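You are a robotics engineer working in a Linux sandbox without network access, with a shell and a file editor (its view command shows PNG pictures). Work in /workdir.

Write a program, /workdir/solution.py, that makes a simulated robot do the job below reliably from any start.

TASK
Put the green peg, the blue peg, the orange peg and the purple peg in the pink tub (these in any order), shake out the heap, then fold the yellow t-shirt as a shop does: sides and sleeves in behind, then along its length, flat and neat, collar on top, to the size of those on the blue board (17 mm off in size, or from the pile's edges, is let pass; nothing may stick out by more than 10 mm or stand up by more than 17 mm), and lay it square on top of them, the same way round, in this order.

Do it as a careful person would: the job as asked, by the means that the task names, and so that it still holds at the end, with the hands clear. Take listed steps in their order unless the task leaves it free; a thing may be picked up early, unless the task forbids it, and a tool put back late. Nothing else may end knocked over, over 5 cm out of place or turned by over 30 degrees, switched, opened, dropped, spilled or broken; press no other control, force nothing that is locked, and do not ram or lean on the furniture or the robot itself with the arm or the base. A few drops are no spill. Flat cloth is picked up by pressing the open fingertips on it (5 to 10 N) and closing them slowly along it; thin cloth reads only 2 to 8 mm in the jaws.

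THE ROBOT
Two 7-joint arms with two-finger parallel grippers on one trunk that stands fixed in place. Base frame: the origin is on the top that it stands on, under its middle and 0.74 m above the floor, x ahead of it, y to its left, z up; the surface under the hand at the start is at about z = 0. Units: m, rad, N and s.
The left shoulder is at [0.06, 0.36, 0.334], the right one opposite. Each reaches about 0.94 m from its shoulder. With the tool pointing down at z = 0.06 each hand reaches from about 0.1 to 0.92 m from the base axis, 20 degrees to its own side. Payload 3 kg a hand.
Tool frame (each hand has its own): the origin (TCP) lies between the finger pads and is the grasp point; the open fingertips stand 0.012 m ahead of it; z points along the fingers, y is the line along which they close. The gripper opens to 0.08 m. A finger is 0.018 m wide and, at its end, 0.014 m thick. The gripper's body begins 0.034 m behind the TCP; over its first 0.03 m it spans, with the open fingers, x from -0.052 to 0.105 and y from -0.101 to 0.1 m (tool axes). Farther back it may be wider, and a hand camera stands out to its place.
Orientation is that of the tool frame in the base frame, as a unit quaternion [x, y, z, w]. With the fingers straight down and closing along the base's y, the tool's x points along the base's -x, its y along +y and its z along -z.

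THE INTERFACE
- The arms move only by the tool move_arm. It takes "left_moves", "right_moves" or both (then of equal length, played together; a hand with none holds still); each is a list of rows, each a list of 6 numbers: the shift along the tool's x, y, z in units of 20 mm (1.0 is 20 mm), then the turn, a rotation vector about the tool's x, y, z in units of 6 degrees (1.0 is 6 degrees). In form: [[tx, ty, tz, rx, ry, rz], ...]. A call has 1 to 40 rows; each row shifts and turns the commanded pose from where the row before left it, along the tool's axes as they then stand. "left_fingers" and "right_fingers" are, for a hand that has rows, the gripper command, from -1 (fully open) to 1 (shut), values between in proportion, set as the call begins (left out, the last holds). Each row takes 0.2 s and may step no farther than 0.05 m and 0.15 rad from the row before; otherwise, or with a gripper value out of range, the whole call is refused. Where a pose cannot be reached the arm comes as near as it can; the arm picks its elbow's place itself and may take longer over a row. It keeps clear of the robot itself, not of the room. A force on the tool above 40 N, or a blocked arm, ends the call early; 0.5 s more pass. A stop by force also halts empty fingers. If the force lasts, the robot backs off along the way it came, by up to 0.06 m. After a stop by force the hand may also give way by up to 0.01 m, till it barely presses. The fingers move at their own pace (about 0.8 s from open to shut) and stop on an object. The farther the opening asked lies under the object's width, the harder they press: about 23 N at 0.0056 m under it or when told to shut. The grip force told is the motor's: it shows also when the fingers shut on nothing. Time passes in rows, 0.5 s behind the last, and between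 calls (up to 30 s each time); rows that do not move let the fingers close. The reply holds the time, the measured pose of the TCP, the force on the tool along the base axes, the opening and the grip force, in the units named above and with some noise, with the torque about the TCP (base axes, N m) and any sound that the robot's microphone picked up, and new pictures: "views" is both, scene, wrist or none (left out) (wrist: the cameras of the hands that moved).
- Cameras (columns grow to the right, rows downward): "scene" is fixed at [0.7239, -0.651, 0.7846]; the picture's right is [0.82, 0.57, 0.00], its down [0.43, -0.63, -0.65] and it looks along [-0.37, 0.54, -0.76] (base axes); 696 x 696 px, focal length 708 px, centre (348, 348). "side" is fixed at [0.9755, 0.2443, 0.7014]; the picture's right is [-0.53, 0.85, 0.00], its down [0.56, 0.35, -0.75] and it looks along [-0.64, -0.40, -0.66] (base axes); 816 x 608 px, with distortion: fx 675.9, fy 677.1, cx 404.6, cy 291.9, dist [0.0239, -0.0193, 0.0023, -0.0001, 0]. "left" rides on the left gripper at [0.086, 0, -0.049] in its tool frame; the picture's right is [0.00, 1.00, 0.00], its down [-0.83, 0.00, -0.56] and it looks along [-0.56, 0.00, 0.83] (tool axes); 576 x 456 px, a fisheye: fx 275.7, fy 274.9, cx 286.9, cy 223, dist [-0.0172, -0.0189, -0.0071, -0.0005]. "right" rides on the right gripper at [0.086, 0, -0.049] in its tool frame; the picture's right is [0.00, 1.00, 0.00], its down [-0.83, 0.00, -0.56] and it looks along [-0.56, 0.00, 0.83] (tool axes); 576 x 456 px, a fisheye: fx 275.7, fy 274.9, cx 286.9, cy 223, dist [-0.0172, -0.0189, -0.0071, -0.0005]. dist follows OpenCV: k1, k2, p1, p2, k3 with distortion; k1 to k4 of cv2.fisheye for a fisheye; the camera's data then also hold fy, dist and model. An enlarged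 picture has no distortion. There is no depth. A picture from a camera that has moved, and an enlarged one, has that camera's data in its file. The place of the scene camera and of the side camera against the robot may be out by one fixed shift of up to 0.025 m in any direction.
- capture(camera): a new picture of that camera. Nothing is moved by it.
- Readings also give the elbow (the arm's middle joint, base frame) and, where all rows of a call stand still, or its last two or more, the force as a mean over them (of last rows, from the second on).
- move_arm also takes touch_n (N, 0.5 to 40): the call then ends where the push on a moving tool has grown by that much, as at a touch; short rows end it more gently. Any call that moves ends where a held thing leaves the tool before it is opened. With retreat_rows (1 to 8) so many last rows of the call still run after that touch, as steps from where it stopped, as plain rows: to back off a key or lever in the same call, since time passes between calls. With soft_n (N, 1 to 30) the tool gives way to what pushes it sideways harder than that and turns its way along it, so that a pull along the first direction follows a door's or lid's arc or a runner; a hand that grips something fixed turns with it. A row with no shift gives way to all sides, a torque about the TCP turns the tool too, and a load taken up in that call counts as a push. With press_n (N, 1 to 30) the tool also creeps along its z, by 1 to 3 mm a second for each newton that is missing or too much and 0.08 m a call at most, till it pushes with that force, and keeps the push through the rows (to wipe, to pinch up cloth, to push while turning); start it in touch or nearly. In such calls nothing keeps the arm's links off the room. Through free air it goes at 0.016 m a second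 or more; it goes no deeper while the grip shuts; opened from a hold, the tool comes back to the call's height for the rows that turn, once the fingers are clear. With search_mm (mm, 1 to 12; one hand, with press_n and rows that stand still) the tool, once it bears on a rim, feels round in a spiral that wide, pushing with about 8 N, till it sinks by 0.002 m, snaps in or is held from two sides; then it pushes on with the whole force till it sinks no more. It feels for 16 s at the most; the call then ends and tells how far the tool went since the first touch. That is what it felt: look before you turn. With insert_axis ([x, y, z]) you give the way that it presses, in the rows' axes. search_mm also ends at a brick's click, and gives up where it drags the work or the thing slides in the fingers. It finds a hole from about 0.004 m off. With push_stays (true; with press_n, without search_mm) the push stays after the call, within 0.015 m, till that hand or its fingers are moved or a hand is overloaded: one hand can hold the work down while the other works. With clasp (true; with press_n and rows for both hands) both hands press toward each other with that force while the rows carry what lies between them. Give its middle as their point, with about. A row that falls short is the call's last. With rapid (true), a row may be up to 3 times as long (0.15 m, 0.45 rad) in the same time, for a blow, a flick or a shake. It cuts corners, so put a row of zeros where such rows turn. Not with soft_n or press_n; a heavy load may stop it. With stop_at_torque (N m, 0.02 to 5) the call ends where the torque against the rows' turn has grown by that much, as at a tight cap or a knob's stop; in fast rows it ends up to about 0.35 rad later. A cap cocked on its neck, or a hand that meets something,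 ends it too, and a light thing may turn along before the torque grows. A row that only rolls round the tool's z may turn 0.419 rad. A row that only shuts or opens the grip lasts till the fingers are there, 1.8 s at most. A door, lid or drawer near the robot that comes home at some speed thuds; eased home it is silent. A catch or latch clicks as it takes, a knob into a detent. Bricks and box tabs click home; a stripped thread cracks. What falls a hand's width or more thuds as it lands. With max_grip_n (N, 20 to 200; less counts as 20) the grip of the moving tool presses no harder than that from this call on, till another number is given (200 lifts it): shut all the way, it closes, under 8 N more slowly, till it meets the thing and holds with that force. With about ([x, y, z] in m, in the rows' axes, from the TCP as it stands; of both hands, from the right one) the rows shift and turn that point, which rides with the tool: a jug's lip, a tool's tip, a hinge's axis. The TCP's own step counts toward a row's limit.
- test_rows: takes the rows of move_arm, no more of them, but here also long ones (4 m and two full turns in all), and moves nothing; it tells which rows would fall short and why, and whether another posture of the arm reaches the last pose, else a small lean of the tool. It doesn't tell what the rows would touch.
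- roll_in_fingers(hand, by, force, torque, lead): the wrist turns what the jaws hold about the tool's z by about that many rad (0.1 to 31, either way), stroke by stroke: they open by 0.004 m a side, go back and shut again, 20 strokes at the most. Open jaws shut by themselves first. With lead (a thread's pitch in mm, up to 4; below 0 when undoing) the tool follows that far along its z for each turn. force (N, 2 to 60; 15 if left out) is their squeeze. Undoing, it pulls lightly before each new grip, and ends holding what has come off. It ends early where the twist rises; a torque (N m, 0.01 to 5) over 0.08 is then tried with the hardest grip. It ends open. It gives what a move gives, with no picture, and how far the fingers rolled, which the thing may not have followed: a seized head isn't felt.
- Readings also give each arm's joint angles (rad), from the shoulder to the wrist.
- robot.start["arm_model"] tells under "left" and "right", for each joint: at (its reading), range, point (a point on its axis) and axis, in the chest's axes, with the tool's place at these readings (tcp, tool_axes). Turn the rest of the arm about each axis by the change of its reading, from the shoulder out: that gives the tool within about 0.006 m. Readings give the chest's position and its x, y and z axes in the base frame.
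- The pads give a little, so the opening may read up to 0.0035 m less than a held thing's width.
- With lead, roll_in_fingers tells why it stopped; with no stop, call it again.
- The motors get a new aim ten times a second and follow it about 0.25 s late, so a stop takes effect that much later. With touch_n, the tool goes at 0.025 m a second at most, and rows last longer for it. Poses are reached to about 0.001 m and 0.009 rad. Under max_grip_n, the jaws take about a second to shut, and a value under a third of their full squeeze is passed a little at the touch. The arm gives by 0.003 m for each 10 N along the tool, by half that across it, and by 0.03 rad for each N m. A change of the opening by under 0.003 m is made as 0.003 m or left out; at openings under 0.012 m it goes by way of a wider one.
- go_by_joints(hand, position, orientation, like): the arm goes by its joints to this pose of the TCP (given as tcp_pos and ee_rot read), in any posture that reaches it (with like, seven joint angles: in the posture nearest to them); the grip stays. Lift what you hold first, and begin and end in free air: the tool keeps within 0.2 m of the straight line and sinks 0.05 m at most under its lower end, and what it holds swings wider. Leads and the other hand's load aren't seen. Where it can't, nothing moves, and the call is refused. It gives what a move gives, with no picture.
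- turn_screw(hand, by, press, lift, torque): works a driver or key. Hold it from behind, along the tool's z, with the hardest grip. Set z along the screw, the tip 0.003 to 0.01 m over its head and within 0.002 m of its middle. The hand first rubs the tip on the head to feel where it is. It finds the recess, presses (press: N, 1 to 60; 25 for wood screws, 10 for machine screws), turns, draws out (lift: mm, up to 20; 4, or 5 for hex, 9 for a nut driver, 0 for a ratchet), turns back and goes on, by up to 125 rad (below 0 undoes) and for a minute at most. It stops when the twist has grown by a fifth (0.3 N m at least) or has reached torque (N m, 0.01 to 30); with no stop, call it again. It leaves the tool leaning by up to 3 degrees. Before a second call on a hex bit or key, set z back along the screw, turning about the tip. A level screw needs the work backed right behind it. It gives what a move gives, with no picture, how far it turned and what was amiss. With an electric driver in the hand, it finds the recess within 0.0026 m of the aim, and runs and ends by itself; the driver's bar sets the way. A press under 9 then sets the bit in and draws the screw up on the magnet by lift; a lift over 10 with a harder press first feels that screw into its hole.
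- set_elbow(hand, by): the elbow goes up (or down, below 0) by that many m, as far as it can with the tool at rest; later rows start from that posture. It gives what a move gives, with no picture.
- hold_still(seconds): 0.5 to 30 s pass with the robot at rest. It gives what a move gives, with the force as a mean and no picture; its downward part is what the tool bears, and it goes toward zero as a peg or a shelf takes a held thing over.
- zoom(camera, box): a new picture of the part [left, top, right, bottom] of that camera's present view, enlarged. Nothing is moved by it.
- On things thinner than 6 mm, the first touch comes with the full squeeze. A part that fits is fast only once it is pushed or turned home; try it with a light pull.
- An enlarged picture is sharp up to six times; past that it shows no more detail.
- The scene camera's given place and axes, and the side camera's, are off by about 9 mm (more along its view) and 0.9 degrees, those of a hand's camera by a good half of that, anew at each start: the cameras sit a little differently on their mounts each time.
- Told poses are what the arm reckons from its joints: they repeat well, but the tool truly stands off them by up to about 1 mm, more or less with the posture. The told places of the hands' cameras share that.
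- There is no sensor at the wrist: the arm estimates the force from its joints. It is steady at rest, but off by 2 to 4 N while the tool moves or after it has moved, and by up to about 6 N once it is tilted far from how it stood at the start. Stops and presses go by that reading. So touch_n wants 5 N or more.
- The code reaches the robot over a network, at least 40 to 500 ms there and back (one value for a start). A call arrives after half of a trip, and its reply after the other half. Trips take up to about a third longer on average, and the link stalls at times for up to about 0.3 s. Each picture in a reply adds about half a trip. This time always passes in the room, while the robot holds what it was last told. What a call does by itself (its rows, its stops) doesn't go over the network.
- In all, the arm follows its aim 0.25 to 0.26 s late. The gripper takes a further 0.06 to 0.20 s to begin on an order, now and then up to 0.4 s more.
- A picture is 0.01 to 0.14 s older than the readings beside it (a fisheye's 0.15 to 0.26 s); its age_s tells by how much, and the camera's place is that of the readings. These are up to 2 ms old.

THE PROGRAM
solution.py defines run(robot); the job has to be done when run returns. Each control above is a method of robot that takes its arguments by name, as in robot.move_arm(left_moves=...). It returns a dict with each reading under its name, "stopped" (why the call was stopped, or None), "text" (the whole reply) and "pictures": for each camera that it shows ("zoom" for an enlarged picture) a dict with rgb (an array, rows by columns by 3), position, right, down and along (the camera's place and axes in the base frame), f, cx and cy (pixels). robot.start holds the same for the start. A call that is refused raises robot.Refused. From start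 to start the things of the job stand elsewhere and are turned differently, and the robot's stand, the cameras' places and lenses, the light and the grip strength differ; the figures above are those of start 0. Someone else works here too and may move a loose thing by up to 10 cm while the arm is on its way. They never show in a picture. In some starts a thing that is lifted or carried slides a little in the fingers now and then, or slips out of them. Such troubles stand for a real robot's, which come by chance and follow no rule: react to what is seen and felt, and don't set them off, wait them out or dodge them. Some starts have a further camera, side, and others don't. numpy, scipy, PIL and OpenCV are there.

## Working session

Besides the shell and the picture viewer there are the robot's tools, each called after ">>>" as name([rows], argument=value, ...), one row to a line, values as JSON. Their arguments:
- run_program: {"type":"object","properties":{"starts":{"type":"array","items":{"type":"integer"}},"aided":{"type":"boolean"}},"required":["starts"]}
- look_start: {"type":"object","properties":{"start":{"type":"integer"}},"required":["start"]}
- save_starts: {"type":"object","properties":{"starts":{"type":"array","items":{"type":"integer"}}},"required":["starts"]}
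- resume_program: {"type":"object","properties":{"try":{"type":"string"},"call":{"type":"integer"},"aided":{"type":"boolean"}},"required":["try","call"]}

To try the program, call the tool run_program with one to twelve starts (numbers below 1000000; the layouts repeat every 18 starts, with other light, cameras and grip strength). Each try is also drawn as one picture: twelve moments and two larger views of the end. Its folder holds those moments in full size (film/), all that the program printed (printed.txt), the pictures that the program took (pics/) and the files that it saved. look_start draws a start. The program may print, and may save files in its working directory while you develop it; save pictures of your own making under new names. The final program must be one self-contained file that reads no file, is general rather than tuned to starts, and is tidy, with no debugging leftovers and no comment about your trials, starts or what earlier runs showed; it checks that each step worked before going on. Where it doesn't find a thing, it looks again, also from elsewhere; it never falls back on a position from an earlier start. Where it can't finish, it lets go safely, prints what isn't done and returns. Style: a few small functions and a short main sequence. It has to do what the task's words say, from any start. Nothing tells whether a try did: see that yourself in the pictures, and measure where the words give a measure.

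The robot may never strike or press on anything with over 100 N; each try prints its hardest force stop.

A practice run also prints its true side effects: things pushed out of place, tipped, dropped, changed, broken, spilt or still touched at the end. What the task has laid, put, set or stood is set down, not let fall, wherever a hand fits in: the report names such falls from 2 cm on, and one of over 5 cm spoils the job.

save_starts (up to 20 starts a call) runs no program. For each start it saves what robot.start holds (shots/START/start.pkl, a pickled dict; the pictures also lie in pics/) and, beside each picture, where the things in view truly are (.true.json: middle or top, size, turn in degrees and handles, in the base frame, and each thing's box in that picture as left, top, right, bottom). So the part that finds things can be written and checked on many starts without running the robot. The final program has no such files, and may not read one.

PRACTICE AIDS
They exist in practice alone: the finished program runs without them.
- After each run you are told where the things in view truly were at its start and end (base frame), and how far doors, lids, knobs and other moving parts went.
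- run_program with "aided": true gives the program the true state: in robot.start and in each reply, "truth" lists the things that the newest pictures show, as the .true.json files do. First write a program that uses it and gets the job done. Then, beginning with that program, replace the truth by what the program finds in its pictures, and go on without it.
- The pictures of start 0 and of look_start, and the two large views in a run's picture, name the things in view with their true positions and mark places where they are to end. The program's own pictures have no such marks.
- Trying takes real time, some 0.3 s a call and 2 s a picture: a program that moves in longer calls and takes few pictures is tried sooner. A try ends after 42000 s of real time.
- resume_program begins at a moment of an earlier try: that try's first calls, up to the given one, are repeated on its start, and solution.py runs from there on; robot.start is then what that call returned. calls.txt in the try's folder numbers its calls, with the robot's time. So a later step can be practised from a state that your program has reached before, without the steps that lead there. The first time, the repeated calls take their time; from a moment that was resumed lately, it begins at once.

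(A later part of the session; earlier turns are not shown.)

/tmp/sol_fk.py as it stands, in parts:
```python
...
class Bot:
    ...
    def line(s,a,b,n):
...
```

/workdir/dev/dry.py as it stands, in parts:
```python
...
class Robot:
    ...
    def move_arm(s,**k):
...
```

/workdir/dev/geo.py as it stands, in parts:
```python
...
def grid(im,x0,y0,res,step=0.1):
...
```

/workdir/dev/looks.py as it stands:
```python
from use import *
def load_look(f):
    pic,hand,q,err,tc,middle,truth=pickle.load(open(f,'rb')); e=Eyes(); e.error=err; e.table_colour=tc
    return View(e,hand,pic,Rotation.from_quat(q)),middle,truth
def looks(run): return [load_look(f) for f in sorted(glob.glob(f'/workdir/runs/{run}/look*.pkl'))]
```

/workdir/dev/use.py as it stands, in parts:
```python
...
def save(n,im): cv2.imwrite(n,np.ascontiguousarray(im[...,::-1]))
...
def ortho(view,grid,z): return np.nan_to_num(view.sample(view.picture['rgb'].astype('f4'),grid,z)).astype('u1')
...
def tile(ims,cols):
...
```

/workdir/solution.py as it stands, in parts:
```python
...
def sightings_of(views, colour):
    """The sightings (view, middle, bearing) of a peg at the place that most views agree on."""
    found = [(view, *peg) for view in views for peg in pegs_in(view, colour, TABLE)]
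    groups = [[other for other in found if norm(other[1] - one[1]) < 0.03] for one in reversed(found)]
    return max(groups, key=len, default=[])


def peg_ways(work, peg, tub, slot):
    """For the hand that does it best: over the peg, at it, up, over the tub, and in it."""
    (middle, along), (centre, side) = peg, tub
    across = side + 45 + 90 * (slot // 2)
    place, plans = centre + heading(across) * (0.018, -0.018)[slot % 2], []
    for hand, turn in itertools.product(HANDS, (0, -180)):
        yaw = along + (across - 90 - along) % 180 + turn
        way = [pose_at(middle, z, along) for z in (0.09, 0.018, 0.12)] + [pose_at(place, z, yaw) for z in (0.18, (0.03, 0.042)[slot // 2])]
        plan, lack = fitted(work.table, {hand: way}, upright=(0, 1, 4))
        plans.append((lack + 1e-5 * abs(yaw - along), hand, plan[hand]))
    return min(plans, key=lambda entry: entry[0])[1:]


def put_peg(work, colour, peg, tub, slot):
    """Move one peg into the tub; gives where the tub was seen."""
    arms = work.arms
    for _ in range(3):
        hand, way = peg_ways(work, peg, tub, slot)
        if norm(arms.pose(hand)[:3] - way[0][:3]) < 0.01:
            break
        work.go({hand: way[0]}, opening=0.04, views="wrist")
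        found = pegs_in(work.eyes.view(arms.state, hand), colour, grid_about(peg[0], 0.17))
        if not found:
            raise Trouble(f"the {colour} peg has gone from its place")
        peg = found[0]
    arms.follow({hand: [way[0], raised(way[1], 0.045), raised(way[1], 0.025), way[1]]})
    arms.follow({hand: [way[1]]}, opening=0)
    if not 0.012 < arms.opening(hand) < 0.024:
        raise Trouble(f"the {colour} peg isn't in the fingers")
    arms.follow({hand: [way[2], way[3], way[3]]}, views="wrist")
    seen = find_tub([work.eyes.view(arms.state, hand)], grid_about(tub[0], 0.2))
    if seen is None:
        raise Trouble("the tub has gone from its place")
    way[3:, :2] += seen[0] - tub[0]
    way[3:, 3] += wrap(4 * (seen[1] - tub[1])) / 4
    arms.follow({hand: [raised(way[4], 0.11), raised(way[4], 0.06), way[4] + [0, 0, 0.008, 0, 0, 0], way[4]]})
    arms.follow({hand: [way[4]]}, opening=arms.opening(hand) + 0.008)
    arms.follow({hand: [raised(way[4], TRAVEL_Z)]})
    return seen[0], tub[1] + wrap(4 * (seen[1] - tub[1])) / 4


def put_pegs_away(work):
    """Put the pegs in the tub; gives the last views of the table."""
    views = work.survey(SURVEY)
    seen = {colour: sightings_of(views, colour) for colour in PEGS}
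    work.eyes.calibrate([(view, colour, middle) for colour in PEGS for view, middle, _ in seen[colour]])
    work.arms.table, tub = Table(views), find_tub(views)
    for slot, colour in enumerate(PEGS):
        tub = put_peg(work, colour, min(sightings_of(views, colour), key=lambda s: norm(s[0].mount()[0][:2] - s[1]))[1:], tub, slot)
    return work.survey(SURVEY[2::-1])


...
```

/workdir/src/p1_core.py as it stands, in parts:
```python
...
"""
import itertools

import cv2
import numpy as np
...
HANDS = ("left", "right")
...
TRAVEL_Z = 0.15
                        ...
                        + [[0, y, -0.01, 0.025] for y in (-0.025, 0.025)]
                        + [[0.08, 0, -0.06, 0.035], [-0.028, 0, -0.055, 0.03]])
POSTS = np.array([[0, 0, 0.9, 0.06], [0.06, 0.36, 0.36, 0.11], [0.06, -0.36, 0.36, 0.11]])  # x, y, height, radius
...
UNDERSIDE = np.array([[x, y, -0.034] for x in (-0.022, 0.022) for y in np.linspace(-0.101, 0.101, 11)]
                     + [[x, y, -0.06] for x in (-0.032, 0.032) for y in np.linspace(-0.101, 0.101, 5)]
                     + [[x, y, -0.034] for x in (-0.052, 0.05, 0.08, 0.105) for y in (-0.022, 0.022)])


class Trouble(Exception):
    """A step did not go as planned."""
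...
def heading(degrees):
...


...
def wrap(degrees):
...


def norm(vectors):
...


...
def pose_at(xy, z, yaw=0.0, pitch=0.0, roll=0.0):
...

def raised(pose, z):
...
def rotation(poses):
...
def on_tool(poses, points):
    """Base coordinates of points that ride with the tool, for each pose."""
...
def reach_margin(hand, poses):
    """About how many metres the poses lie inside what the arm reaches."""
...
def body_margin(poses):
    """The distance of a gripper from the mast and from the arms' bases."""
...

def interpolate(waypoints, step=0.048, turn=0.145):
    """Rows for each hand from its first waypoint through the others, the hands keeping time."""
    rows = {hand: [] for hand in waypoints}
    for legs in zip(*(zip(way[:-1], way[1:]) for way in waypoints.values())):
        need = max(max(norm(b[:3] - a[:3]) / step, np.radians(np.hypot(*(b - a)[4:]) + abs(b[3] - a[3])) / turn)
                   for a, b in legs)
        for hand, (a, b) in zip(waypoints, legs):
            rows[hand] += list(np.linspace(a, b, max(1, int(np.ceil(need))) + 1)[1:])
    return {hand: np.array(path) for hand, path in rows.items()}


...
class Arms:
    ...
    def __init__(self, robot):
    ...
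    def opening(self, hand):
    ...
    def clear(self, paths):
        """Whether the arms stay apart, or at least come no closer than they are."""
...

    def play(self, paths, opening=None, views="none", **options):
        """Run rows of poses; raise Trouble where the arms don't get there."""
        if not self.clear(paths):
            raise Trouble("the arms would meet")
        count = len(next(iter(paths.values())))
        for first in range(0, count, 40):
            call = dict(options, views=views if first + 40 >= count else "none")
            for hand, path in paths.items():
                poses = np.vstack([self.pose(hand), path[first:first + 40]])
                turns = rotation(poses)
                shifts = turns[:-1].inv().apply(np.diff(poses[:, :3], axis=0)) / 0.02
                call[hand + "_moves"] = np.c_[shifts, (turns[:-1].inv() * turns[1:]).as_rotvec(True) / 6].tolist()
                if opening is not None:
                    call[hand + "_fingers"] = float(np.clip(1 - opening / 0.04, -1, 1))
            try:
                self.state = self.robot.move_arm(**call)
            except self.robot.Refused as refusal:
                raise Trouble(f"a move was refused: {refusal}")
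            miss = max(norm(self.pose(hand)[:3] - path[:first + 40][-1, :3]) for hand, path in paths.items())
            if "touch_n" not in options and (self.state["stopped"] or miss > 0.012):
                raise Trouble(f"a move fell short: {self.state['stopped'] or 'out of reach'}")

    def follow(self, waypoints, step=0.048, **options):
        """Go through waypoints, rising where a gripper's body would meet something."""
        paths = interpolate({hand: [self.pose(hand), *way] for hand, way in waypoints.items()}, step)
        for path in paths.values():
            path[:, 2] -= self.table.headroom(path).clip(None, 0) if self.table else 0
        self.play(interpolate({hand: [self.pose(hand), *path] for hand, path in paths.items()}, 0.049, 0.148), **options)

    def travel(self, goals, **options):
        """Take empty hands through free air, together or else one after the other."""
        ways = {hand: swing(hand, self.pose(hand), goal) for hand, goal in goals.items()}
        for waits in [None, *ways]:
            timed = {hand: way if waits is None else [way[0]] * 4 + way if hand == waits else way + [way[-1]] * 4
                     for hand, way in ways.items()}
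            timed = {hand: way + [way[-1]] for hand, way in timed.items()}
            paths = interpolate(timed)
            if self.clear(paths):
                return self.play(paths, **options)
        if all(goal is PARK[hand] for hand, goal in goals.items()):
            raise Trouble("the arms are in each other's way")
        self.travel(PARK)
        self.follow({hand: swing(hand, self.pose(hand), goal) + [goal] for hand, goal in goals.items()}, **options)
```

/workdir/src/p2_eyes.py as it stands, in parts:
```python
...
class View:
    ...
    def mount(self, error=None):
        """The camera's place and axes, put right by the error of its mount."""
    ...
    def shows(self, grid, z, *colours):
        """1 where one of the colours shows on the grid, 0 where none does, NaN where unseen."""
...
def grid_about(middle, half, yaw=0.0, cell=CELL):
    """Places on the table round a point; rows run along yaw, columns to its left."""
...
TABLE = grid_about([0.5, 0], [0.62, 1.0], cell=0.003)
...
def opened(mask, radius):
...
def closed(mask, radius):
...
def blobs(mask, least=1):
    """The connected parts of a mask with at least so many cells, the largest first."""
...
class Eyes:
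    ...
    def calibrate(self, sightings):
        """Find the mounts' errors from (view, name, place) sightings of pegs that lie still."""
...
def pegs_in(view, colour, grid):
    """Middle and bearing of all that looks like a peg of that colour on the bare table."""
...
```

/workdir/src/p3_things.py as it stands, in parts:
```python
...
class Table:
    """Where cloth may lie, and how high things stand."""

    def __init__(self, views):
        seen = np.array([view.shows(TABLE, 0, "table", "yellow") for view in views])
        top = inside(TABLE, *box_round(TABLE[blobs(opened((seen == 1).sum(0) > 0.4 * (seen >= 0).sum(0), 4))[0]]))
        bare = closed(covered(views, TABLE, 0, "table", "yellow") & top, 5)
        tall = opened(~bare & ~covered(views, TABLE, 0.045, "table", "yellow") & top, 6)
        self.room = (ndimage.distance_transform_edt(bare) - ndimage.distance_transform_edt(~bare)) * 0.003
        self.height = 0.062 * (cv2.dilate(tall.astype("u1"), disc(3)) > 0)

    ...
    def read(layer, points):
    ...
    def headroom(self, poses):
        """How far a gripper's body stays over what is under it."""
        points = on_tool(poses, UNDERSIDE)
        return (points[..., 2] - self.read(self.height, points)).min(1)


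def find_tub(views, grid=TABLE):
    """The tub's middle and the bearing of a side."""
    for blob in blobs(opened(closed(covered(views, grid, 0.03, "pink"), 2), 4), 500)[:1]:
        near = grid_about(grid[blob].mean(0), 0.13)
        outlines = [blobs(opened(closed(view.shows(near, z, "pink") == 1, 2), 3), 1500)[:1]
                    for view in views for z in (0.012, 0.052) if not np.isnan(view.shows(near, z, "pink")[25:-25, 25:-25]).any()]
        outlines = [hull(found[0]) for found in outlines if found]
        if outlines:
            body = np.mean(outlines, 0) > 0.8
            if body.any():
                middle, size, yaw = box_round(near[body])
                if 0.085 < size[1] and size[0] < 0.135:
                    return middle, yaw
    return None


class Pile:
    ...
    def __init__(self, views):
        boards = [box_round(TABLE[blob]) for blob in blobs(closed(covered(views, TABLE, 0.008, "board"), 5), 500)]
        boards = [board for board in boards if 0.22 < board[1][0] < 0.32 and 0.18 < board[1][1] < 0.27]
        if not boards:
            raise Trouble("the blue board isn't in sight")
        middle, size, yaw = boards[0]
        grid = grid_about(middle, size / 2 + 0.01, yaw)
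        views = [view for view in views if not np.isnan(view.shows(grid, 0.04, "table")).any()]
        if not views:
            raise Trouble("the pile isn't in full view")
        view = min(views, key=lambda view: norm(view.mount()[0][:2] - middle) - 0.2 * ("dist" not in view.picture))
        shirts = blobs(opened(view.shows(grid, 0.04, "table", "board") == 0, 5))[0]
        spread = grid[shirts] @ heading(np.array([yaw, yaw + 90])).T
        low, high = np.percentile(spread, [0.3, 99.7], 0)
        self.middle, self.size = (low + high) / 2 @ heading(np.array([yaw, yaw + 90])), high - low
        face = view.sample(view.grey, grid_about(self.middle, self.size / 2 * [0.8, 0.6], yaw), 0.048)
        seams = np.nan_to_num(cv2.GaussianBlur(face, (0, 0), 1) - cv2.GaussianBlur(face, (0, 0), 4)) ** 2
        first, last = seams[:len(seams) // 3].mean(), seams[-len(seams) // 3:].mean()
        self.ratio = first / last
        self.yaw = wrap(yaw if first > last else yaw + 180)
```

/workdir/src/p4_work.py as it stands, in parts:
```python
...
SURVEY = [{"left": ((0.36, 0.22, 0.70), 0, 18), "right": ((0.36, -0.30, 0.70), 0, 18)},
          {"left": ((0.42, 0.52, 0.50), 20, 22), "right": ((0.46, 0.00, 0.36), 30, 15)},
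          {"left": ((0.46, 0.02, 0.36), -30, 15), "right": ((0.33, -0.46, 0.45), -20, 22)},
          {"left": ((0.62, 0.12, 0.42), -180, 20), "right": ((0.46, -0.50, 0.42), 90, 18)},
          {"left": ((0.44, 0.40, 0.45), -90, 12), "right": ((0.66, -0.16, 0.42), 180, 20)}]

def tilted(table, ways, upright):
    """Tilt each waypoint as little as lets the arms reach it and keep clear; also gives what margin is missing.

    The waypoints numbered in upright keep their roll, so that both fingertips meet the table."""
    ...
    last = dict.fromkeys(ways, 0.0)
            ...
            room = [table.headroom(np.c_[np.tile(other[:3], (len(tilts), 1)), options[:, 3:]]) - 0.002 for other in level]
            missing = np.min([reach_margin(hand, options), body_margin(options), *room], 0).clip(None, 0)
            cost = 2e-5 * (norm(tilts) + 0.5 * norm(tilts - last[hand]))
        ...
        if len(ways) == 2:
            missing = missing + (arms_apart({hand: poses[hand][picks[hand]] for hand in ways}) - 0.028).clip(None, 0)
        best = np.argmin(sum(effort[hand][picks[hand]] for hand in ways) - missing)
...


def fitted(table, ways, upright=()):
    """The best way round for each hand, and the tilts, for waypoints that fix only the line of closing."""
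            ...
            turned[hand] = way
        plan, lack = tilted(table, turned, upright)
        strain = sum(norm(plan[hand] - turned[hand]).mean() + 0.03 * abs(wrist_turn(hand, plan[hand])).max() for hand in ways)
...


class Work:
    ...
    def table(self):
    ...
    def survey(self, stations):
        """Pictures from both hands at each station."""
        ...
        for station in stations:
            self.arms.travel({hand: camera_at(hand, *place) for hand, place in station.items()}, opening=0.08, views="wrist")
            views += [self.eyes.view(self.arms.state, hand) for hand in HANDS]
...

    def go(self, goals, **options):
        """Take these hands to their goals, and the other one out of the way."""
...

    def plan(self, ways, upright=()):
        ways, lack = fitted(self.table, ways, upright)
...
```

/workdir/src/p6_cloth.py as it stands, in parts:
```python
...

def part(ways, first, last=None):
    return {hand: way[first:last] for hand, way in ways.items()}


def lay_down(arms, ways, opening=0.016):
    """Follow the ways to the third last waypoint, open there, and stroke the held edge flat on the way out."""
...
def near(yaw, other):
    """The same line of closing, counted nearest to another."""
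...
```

```bash
cd /workdir/dev; cat > t_strip.py <<'E'
from looks import *
L=looks('011_start135'); ims=[]
for v,m,t in L[3:]:
    g=grid_about([0.38,-0.07],[0.27,0.25],47,0.001); im=np.ascontiguousarray(ortho(v,g,0.006)[::-1,::-1])
    for k in range(-250,251,50): cv2.line(im,(250+k,0),(250+k,540),(0,255,255) if k==0 else (90,90,90),1)
    ims.append(im)
save('v/a.jpg',tile(ims,3))
E
python3 t_strip.py; grep -h -A3 "fall short" ../runs/007*/printed.txt | head -20; grep -n "test_rows" *.py | head
```

```text
{'stopped': None, 'text': 'right hand would fall short: row 2 (row 2: joint 7 at its end (1 is at the shoulder); short by 0.62 m and 0.0 rad; no clear posture reaches the last pose from here)', 'right hand would fall short': 'row 2 (row 2: joint 7 at its end (1 is at the shoulder); short by 0.62 m and 0.0 rad; no clear posture reaches the last pose from here)', 'truth': [{'name': 'green peg', 'centre': [0.622, 0.008, 0.009], 'size': [0.068, 0.018, 0.017], 'yaw': 157.0, 'tilt': 0, 'foot_top_z': [0.0, 0.017]}, {'name': 'tub', 'top': [0.553, -0.319, 0.004], 'size': [0.104, 0.104], 'yaw': 114.0}, {'name': 'blue peg', 'centre': [0.556, 0.096, 0.009], 'size': [0.068, 0.018, 0.017], 'yaw': 135.0, 'tilt': 0, 'foot_top_z': [0.0, 0.017]}, {'name': 'orange peg', 'centre': [0.479, 0.177, 0.009], 'size': [0.068, 0.018, 0.017], 'yaw': 149.0, 'tilt': 0, 'foot_top_z': [0.0, 0.017]}, {'name': 'purple peg', 'centre': [0.545, -0.037, 0.009], 'size': [0.068, 0.018, 0.017], 'yaw': -84.0, 'tilt': 0, 'foot_top_z': [0.0, 0.017]}, {'name': 'yellow t-shirt', 'centre': [0.464, -0.528, 0.032], 'corners': [[0.573, -0.501, 0.004], [0.35, -0.468, 0.009], [0.359, -0.559, 0.002], [0.582, -0.558, 0.003]], 'top_z': 0.111, 'own_corners': [[0.522, -0.473, 0.001], [0.471, -0.526, 0.001], [0.362, -0.484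, 0.001], [0.555, -0.551, 0.001]], 'lies_open': 0.21, 'neck': [0.385, -0.565, 0.005]}, {'name': 'folded white t-shirt', 'centre': [0.262, 0.258, 0.039], 'size': [0.189, 0.229, 0.021], 'yaw': 135.0, 'tilt': 0, 'foot_top_z': [0.029, 0.05]}, {'name': 'pink tub', 'centre': [0.553, -0.319, 0.028], 'size': [0.11, 0.11, 0.055], 'yaw': 114.0, 'tilt': 0, 'foot_top_z': [0.0, 0.055]}, {'name': 'folded red t-shirt', 'centre': [0.264, 0.258, 0.018], 'size': [0.189, 0.229, 0.021], 'yaw': 132.0, 'tilt': 0, 'foot_top_z': [0.006, 0.03]}, {'name': 'laundry board', 'centre': [0.266, 0.258, 0.004], 'size': [0.22, 0.26, 0.008], 'yaw': 133.0, 'tilt': 0, 'foot_top_z': [0.0, 0.008]}, {'name': 'washing basin', 'centre': [0.765, -0.215, 0.03], 'size': [0.29, 0.22, 0.06], 'yaw': 133.0, 'tilt': 0, 'foot_top_z': [0.0, 0.06]}]}
e6.py:33:        t=robot.test_rows(right_moves=[[0,0,-1,0,0,0],[0,60,0,0,0,0]]); print({a:c for a,c in t.items() if a!='pictures'},file=sys.__stdout__)
```

View /workdir/dev/v/a.jpg

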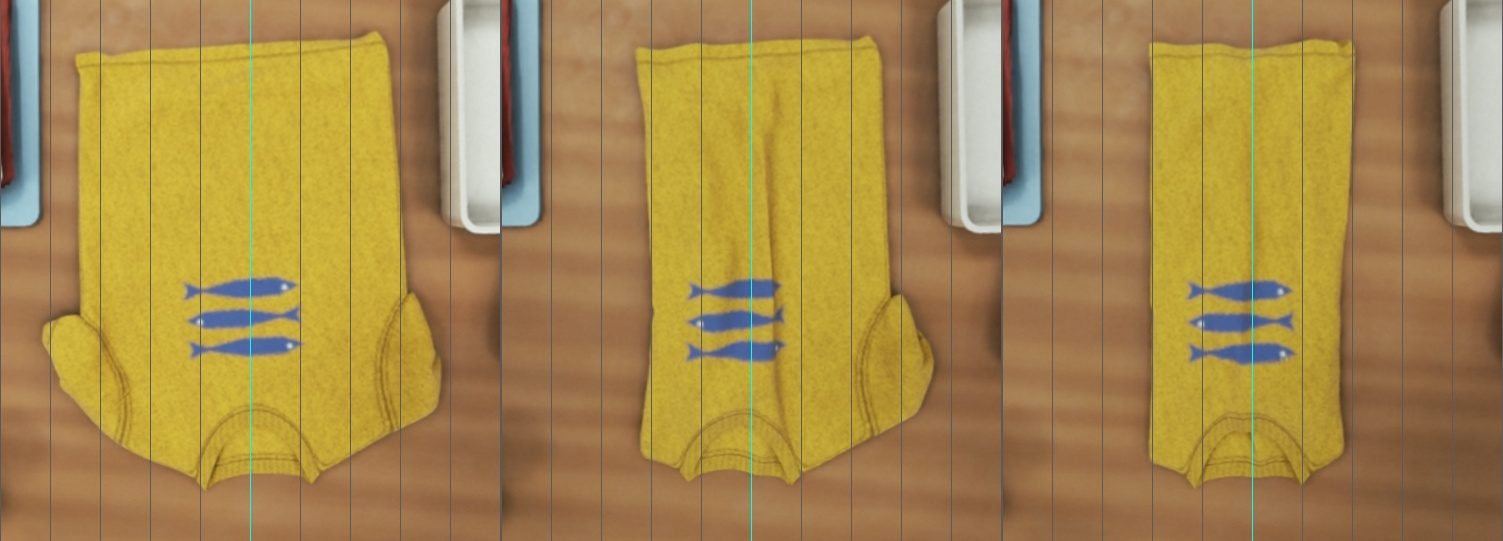

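```bash
cd /workdir; python3 - <<'E'
import re
def sub(f,a,b,c=1):
    s=open(f).read(); assert a in s,(f,a); open(f,'w').write(s.replace(a,b,c))
f='src/p1_core.py'
sub(f,'import itertools\n','import itertools\nimport re\n')
sub(f,'+ [[0.08, 0, -0.06, 0.035], [-0.028, 0, -0.055, 0.03]])','+ [[0.08, 0, -0.06, 0.035], [-0.028, 0, -0.055, 0.03], [-0.058, 0, -0.13, 0.04]])')
sub(f,'''for y in (-0.022, 0.022)])

''','''for y in (-0.022, 0.022)])
FINGERS = np.array([[x, y, 0.004] for x in (-0.009, 0.009) for y in (-0.03, 0, 0.03)])

''')
s=open(f).read(); a=s.index('    def play(self'); b=s.index('    def follow(self')
s=s[:a]+'''    def rows(self, paths):
        """Paths of poses as the robot's rows."""
        rows = {}
        for hand, path in paths.items():
            poses = np.vstack([self.pose(hand), path])
            turns = rotation(poses)
            shifts = turns[:-1].inv().apply(np.diff(poses[:, :3], axis=0)) / 0.02
            rows[hand + "_moves"] = np.c_[shifts, (turns[:-1].inv() * turns[1:]).as_rotvec(True) / 6].tolist()
        return rows

    def shortfall(self, waypoints):
        """By how much the arms would fall short of waypoints; nothing moves."""
        paths = interpolate({hand: [self.pose(hand), *way] for hand, way in waypoints.items()}, 0.3, 0.8)
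        reply = self.robot.test_rows(**self.rows(part(paths, 0, 40)))
        return max([float(m) + 0.1 * float(rad) for m, rad in re.findall(r"by ([\\d.]+) m and ([\\d.]+) rad", reply["text"])], default=0)

    def play(self, paths, opening=None, views="none", **options):
        """Run rows of poses, past any that are just out of reach; raise Trouble where the arms don't get there."""
        while True:
            if not self.clear(paths):
                raise Trouble("the arms would meet")
            count = len(next(iter(paths.values())))
            fingers = {hand + "_fingers": float(np.clip(1 - opening / 0.04, -1, 1)) for hand in paths if opening is not None}
            try:
                self.state = self.robot.move_arm(**self.rows(part(paths, 0, 40)), **fingers, **options,
                                                 views=views if count <= 40 else "none")
            except self.robot.Refused as refusal:
                raise Trouble(f"a move was refused: {refusal}")
            if self.state["stopped"]:
                if "touch_n" in options:
                    return
                raise Trouble(f"a move was stopped: {self.state['stopped']}")
            done = min([int(row) for row in re.findall(r"as far as the arm can: row (\\d+)", self.state["text"])] + [count, 40])
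            miss = max(norm(self.pose(hand)[:3] - path[done - 1, :3]) for hand, path in paths.items())
            if miss > (0.012 if done == count and "press_n" not in options else 0.04):
                raise Trouble("a place is out of reach")
            if done == count:
                return
            paths = interpolate({hand: [self.pose(hand), *path[done:]] for hand, path in paths.items()}, 0.0499, 0.149)

'''+s[b:]
s=s.replace('''def interpolate(waypoints''','''def part(ways, first, last=None):
    return {hand: way[first:last] for hand, way in ways.items()}


def interpolate(waypoints''')
open(f,'w').write(s)

f='src/p3_things.py'
sub(f,'''    def __init__(self, views):
        seen = np.array([view.shows(TABLE, 0, "table", "yellow")''','''    def __init__(self, views, underside):
        self.underside = underside
        seen = np.array([view.shows(TABLE, 0, "table", "yellow")''')
sub(f,'on_tool(poses, UNDERSIDE)','on_tool(poses, self.underside)')
sub(f,'''        near = grid_about(grid[blob].mean(0), 0.13)
        outlines = [blobs(opened(closed(view.shows(near, z, "pink") == 1, 2), 3), 1500)[:1]
                    for view in views for z in (0.012, 0.052) if not np.isnan(view.shows(near, z, "pink")[25:-25, 25:-25]).any()]
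''','''        near = grid_about(grid[blob].mean(0), 0.13)
        layers = [view.shows(near, z, "pink") for view in views for z in (0.012, 0.052)]
        outlines = [blobs(opened(closed(layer == 1, 2), 3), 1500)[:1]
                    for layer in layers if not np.isnan(layer[norm(near - near[65, 65]) < 0.08]).any()]
''')
sub(f,'        self.ratio = first / last\n','')

f='src/p4_work.py'
sub(f,'def tilted(table, ways, upright):','def tilted(table, ways, upright, spare):')
sub(f,'[reach_margin(hand, options), body_margin(options), *room]','[reach_margin(hand, options) - spare, body_margin(options) - spare, *room]')
sub(f,'- 0.028).clip','- 0.028 - spare).clip')
sub(f,'def fitted(table, ways, upright=()):','def fitted(table, ways, upright=(), spare=0.0):')
sub(f,'tilted(table, turned, upright)','tilted(table, turned, upright, spare)')
s=open(f).read(); a=s.index('    def plan(self')
s=s[:a]+'''    def approach(self, ways, upright, opening):
        """Fit ways to the room, go to their beginning, and make sure that the arms can follow them."""
        tried = []
        for spare in (0, 0.012, 0.025):
            plan = fitted(self.table, ways, upright, spare)[0]
            try:
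                self.go({hand: way[0] for hand, way in plan.items()}, opening=opening)
            except Trouble:
                continue
            tried.append((self.arms.shortfall(plan), plan))
            if tried[-1][0] < 0.004:
                return plan
        shortfall, plan = min(tried, key=lambda entry: entry[0], default=(1, None))
        if shortfall > 0.03:
            raise Trouble("there is no room for the hands")
        self.go({hand: way[0] for hand, way in plan.items()}, opening=opening)
        return plan
'''
s=s.replace('''for hand, place in station.items()}, opening=0.08, views="wrist")''','''for hand, place in station.items()}, views="wrist")''')
open(f,'w').write(s)
E
cat > src/p5_pegs.py <<'E'


# ---------------------------------------------------------------- the pegs

PEGS = ("green", "blue", "orange", "purple")


def sightings_of(views, colour):
    """The sightings (view, middle, bearing) of a peg at the place that most views agree on."""
    found = [(view, *peg) for view in views for peg in pegs_in(view, colour, TABLE)]
    groups = [[other for other in found if norm(other[1] - one[1]) < 0.03] for one in reversed(found)]
    return max(groups, key=len, default=[])


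def loose_pegs(views):
    """Middle and bearing of each peg on the table, from the nearest view."""
    seen = {colour: sightings_of(views, colour) for colour in PEGS}
    return {colour: min(found, key=lambda s: norm(s[0].mount()[0][:2] - s[1]))[1:] for colour, found in seen.items() if found}


def peg_ways(work, peg, tub, slot):
    """For the hand that does it best: over the peg, at it, up, over the tub, and in it."""
    (middle, along), (centre, side) = peg, tub
    across = side + 45 + 90 * (slot // 2)
    place, plans = centre + heading(across) * (0.016, -0.016)[slot % 2], []
    for hand, turn in itertools.product(HANDS, (0, -180)):
        yaw = along + (across - 90 - along) % 180 + turn
        way = [pose_at(middle, z, along) for z in (0.09, 0.018, 0.11)] + [pose_at(place, z, yaw) for z in (0.14, (0.03, 0.042)[slot // 2])]
        plan, lack = fitted(work.table, {hand: way}, upright=(0, 1, 4))
        plans.append((lack + 1e-5 * abs(yaw - along), hand, plan[hand]))
    return min(plans, key=lambda entry: entry[0])[1:]


def take_peg(work, colour, peg, tub, slot):
    """Look at a peg from close by and pick it up; gives the hand and its way."""
    arms = work.arms
    for looks in range(4):
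        hand, way = peg_ways(work, peg, tub, slot)
        if looks and norm(arms.pose(hand)[:3] - way[0][:3]) < 0.012:
            break
        work.go({hand: way[0]}, opening=0.04, views="wrist")
        found = pegs_in(work.eyes.view(arms.state, hand), colour, grid_about(peg[0], 0.17))
        if not found:
            raise Trouble(f"the {colour} peg has gone from its place")
        peg = found[0]
    arms.follow({hand: [way[0], raised(way[1], 0.04)]})
    arms.follow({hand: [way[1]]}, touch_n=10)
    if arms.pose(hand)[2] > way[1, 2] + 0.006:
        raise Trouble(f"something is in the way of the {colour} peg")
    if not 0.012 < arms.shut([hand])[0] < 0.024:
        raise Trouble(f"the {colour} peg isn't in the fingers")
    arms.follow({hand: [way[2]]})
    return hand, way


def tub_under(work, hand, over, tub):
    """Look at the tub from over its place, from higher up if it isn't there."""
    for ahead, z in ((0.07, 0.16), (0.1, 0.32), (0.03, 0.42)):
        pose = pose_at(tub[0] + ahead * heading(over[3]), z, *over[3:])
        pose = tilted(work.table, {hand: [pose]}, (), 0)[0][hand][0]
        work.arms.follow({hand: [pose, pose]}, views="wrist")
        seen = find_tub([work.eyes.view(work.arms.state, hand)], grid_about(tub[0], 0.25))
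        if seen:
            return seen[0], tub[1] + wrap(4 * (seen[1] - tub[1])) / 4
    raise Trouble("the tub has gone from its place")


def put_peg(work, colour, peg, tub, slot):
    """Move one peg into the tub; gives where the tub was seen."""
    arms = work.arms
    hand, way = take_peg(work, colour, peg, tub, slot)
    seen = tub_under(work, hand, way[3], tub)
    place = way[4] + [*(seen[0] - tub[0]), 0, seen[1] - tub[1], 0, 0]
    arms.follow({hand: [raised(place, 0.1), raised(place, 0.08)]})
    if arms.opening(hand) < 0.012:
        raise Trouble(f"the {colour} peg has slipped out")
    arms.follow({hand: [place]}, touch_n=8)
    if arms.pose(hand)[2] > 0.06:
        raise Trouble("the tub has gone from its place")
    arms.follow({hand: [arms.pose(hand)]}, opening=arms.opening(hand) + 0.008)
    arms.follow({hand: [raised(place, TRAVEL_Z)]})
    return seen


def put_pegs_away(work):
    """Put the pegs in the tub; gives the last views of the table."""
    views = work.survey(SURVEY)
    work.eyes.calibrate([(view, colour, middle) for colour in PEGS for view, middle, _ in sightings_of(views, colour)])
    placed, loose = set(), loose_pegs(views)
    for _ in range(5):
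        work.arms.table, tub = Table(views, UNDERSIDE), find_tub(views)
        for colour, peg in loose.items() if tub else ():
            try:
                tub = put_peg(work, colour, peg, tub, len(placed))
                placed.add(colour)
            except Trouble as trouble:
                print(f"Looking again: {trouble}.")
                work.let_go()
                break
        views = work.survey(SURVEY[2::-1] if len(placed) == len(PEGS) else SURVEY[::-1])
        loose = loose_pegs(views)
        placed -= set(loose)
        if not loose:
            break
    return views
E
python3 - <<'E'
def sub(f,a,b,c=1):
    s=open(f).read(); assert a in s,(f,a); open(f,'w').write(s.replace(a,b,c))
f='/workdir/src/p1_core.py'
sub(f,'''    def travel(self''','''    def shut(self, hands, poses=None, **options):
        """Shut the fingers where they are, or at these poses; gives the openings."""
        for _ in range(3):
            self.play({hand: [poses[hand] if poses else self.pose(hand)] * np.ones((2, 1)) for hand in hands}, opening=0, **options)
            if min(self.state[hand + "_grip_force"] for hand in hands) > 10:
                break
        return [self.opening(hand) for hand in hands]

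    def travel(self''')
f='/workdir/src/p4_work.py'
sub(f,'''    def approach(self''','''    def let_go(self):
        """Set what the hands hold down on a free place near by, open them, and raise them."""
        arms = self.arms
        for hand in HANDS:
            pose = arms.pose(hand)
            if self.table and arms.opening(hand) > 0.0012 and arms.state[hand + "_grip_force"] > 5:
                free = TABLE[self.table.room > 0.07]
                pose = pose_at(free[np.argmin(norm(free - pose[:2]))], max(pose[2], 0.1), pose[3])
                arms.follow({hand: [raised(arms.pose(hand), pose[2]), pose, raised(pose, 0.06)]})
                arms.follow({hand: [raised(pose, 0.019)]}, touch_n=8)
            arms.follow({hand: [arms.pose(hand)]}, opening=0.04)
            arms.follow({hand: [raised(arms.pose(hand), max(arms.pose(hand)[2], TRAVEL_Z))]})

    def approach(self''')
E
grep -h "as far as the arm can" runs/*/log.txt runs/*/printed.txt | cut -c1-260 | sort | uniq | head; grep -h "force\b.*stop\|stopped" runs/011*/log.txt | cut -c1-200 | head; grep -h "touch\|contact" runs/011*/log.txt | cut -c1-330 | head -8
```

```text
       ['left hand out of reach, approached as far as the arm can: row 17 (row 17: the arm would meet the other arm; short by 0.025 m and 0.017 rad)']
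     ["right hand out of reach, approached as far as the arm can: row 1 (row 1: the arm can't take that pose from this posture; short by 0.047 m and 0.0 rad)"]
     ["right hand out of reach, approached as far as the arm can: row 1 (row 1: the arm would meet the robot's body; short by 0.014 m and 0.14 rad)"]
     ["right hand out of reach, approached as far as the arm can: row 1 (row 1: the arm would meet the robot's body; short by 0.016 m and 0.14 rad)"]
     ["right hand out of reach, approached as far as the arm can: row 1 (row 1: the arm would meet the robot's body; short by 0.03 m and 0.035 rad)"]
     ["right hand out of reach, approached as far as the arm can: row 16 (row 16: the arm would meet the robot's body; short by 0.004 m and 0.0 rad)"]
     ["right hand out of reach, approached as far as the arm can: row 16 (row 16: the arm would meet the robot's body; short by 0.007 m and 0.0 rad)"]
     ["right hand out of reach, approached as far as the arm can: row 16 (row 16: the arm would meet the robot's body; short by 0.036 m and 0.0 rad)"]
     ["right hand out of reach, approached as far as the arm can: row 2 (row 2: the arm would meet the robot's body; short by 0.042 m and 0.0 rad)"]
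     ["right hand out of reach, approached as far as the arm can: row 27 (row 27: the arm would meet the robot's body; short by 0.008 m and 0.122 rad)"]
57 move_arm lay_snapped/lay_down/follow/play t=191.2 real=1328 stopped in row 13 (right hand): the force on the tool passed its limit at 60 N (the readings are from after the stop); the commanded pose
       ['stops so far: 1, the hardest at 60 N', 'stopped in row 13 (right hand): the force on the tool passed its limit at 60 N (the readings are from after the stop); the commanded pose is now the me
    raise Trouble(f"a move fell short: {self.state['stopped'] or 'out of reach'}")
<run_path>.Trouble: a move fell short: stopped in row 13 (right hand): the force on the tool passed its limit at 60 N (the readings are from after the stop); the commanded pose is now the measured one
57 move_arm lay_snapped/lay_down/follow/play t=176.2 real=1302 stopped in row 13 (right hand): the force on the tool passed its limit at 52 N (the readings are from after the stop); the commanded pose
       ['stops so far: 1, the hardest at 52 N', 'stopped in row 13 (right hand): the force on the tool passed its limit at 52 N (the readings are from after the stop); the commanded pose is now the me
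    raise Trouble(f"a move fell short: {self.state['stopped'] or 'out of reach'}")
<run_path>.Trouble: a move fell short: stopped in row 13 (right hand): the force on the tool passed its limit at 52 N (the readings are from after the stop); the commanded pose is now the measured one
57 move_arm lay_snapped/lay_down/follow/play t=182.6 real=1305 stopped in row 13 (right hand): the force on the tool passed its limit at 45 N (the readings are from after the stop); the commanded pose
       ['stops so far: 1, the hardest at 45 N', 'stopped in row 13 (right hand): the force on the tool passed its limit at 45 N (the readings are from after the stop); the commanded pose is now the me
```

```bash
cd /workdir; grep -n "def " src/p1_core.py src/p4_work.py src/p5_pegs.py | cut -c1-110; sed -n '/def shut/,/def travel/p' src/p1_core.py; grep -n "press_n" dev/lib0.py dev/e*.py | head; grep -h -i "press" runs/00[56]*/printed.txt | cut -c1-300 | head -6
```

```text
src/p1_core.py:41:def heading(degrees):
src/p1_core.py:45:def bearing(vector):
src/p1_core.py:49:def wrap(degrees):
src/p1_core.py:53:def norm(vectors):
src/p1_core.py:57:def unit(vectors):
src/p1_core.py:61:def pose_at(xy, z, yaw=0.0, pitch=0.0, roll=0.0):
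src/p1_core.py:65:def raised(pose, z):
src/p1_core.py:69:def rotation(poses):
src/p1_core.py:73:def on_tool(poses, points):
src/p1_core.py:78:def wrist_turn(hand, poses):
src/p1_core.py:83:def unwound(hand, pose):
src/p1_core.py:89:def wrists(hand, poses):
src/p1_core.py:97:def reach_margin(hand, poses):
src/p1_core.py:103:def arm_spheres(hand, poses):
src/p1_core.py:114:def arms_apart(paths):
src/p1_core.py:120:def body_margin(poses):
src/p1_core.py:128:def part(ways, first, last=None):
src/p1_core.py:132:def interpolate(waypoints, step=0.048, turn=0.145):
src/p1_core.py:143:def swing(hand, start, end):
src/p1_core.py:151:def camera_at(hand, position, yaw, pitch=22):
src/p1_core.py:163:    def __init__(self, robot):
src/p1_core.py:166:    def pose(self, hand):
src/p1_core.py:170:    def opening(self, hand):
src/p1_core.py:173:    def clear(self, paths):
src/p1_core.py:180:    def rows(self, paths):
src/p1_core.py:190:    def shortfall(self, waypoints):
src/p1_core.py:196:    def play(self, paths, opening=None, views="none", **options):
src/p1_core.py:220:    def follow(self, waypoints, step=0.048, **options):
src/p1_core.py:227:    def shut(self, hands, poses=None, **options):
src/p1_core.py:235:    def travel(self, goals, **options):
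src/p4_work.py:13:def tilted(table, ways, upright, spare):
src/p4_work.py:42:def fitted(table, ways, upright=(), spare=0.0):
src/p4_work.py:60:    def __init__(self, robot):
src/p4_work.py:64:    def table(self):
src/p4_work.py:67:    def survey(self, stations):
src/p4_work.py:75:    def go(self, goals, **options):
src/p4_work.py:79:    def look(self, middle, half=0.28, z=0.5):
src/p4_work.py:93:    def let_go(self):
src/p4_work.py:106:    def approach(self, ways, upright, opening):
src/p5_pegs.py:8:def sightings_of(views, colour):
src/p5_pegs.py:15:def loose_pegs(views):
src/p5_pegs.py:21:def peg_ways(work, peg, tub, slot):
src/p5_pegs.py:34:def take_peg(work, colour, peg, tub, slot):
src/p5_pegs.py:56:def tub_under(work, hand, over, tub):
src/p5_pegs.py:68:def put_peg(work, colour, peg, tub, slot):
src/p5_pegs.py:85:def put_pegs_away(work):
    def shut(self, hands, poses=None, **options):
        """Shut the fingers where they are, or at these poses; gives the openings."""
        for _ in range(3):
            self.play({hand: [poses[hand] if poses else self.pose(hand)] * np.ones((2, 1)) for hand in hands}, opening=0, **options)
            if min(self.state[hand + "_grip_force"] for hand in hands) > 10:
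                break
        return [self.opening(hand) for hand in hands]

    def travel(self, goals, **options):
dev/e2.py:6:    b.stay(['right'],8,press_n=7,views='wrist')
dev/e2.py:7:    b.stay(['right'],8,press_n=7,fingers={'right':0},views='wrist')
```

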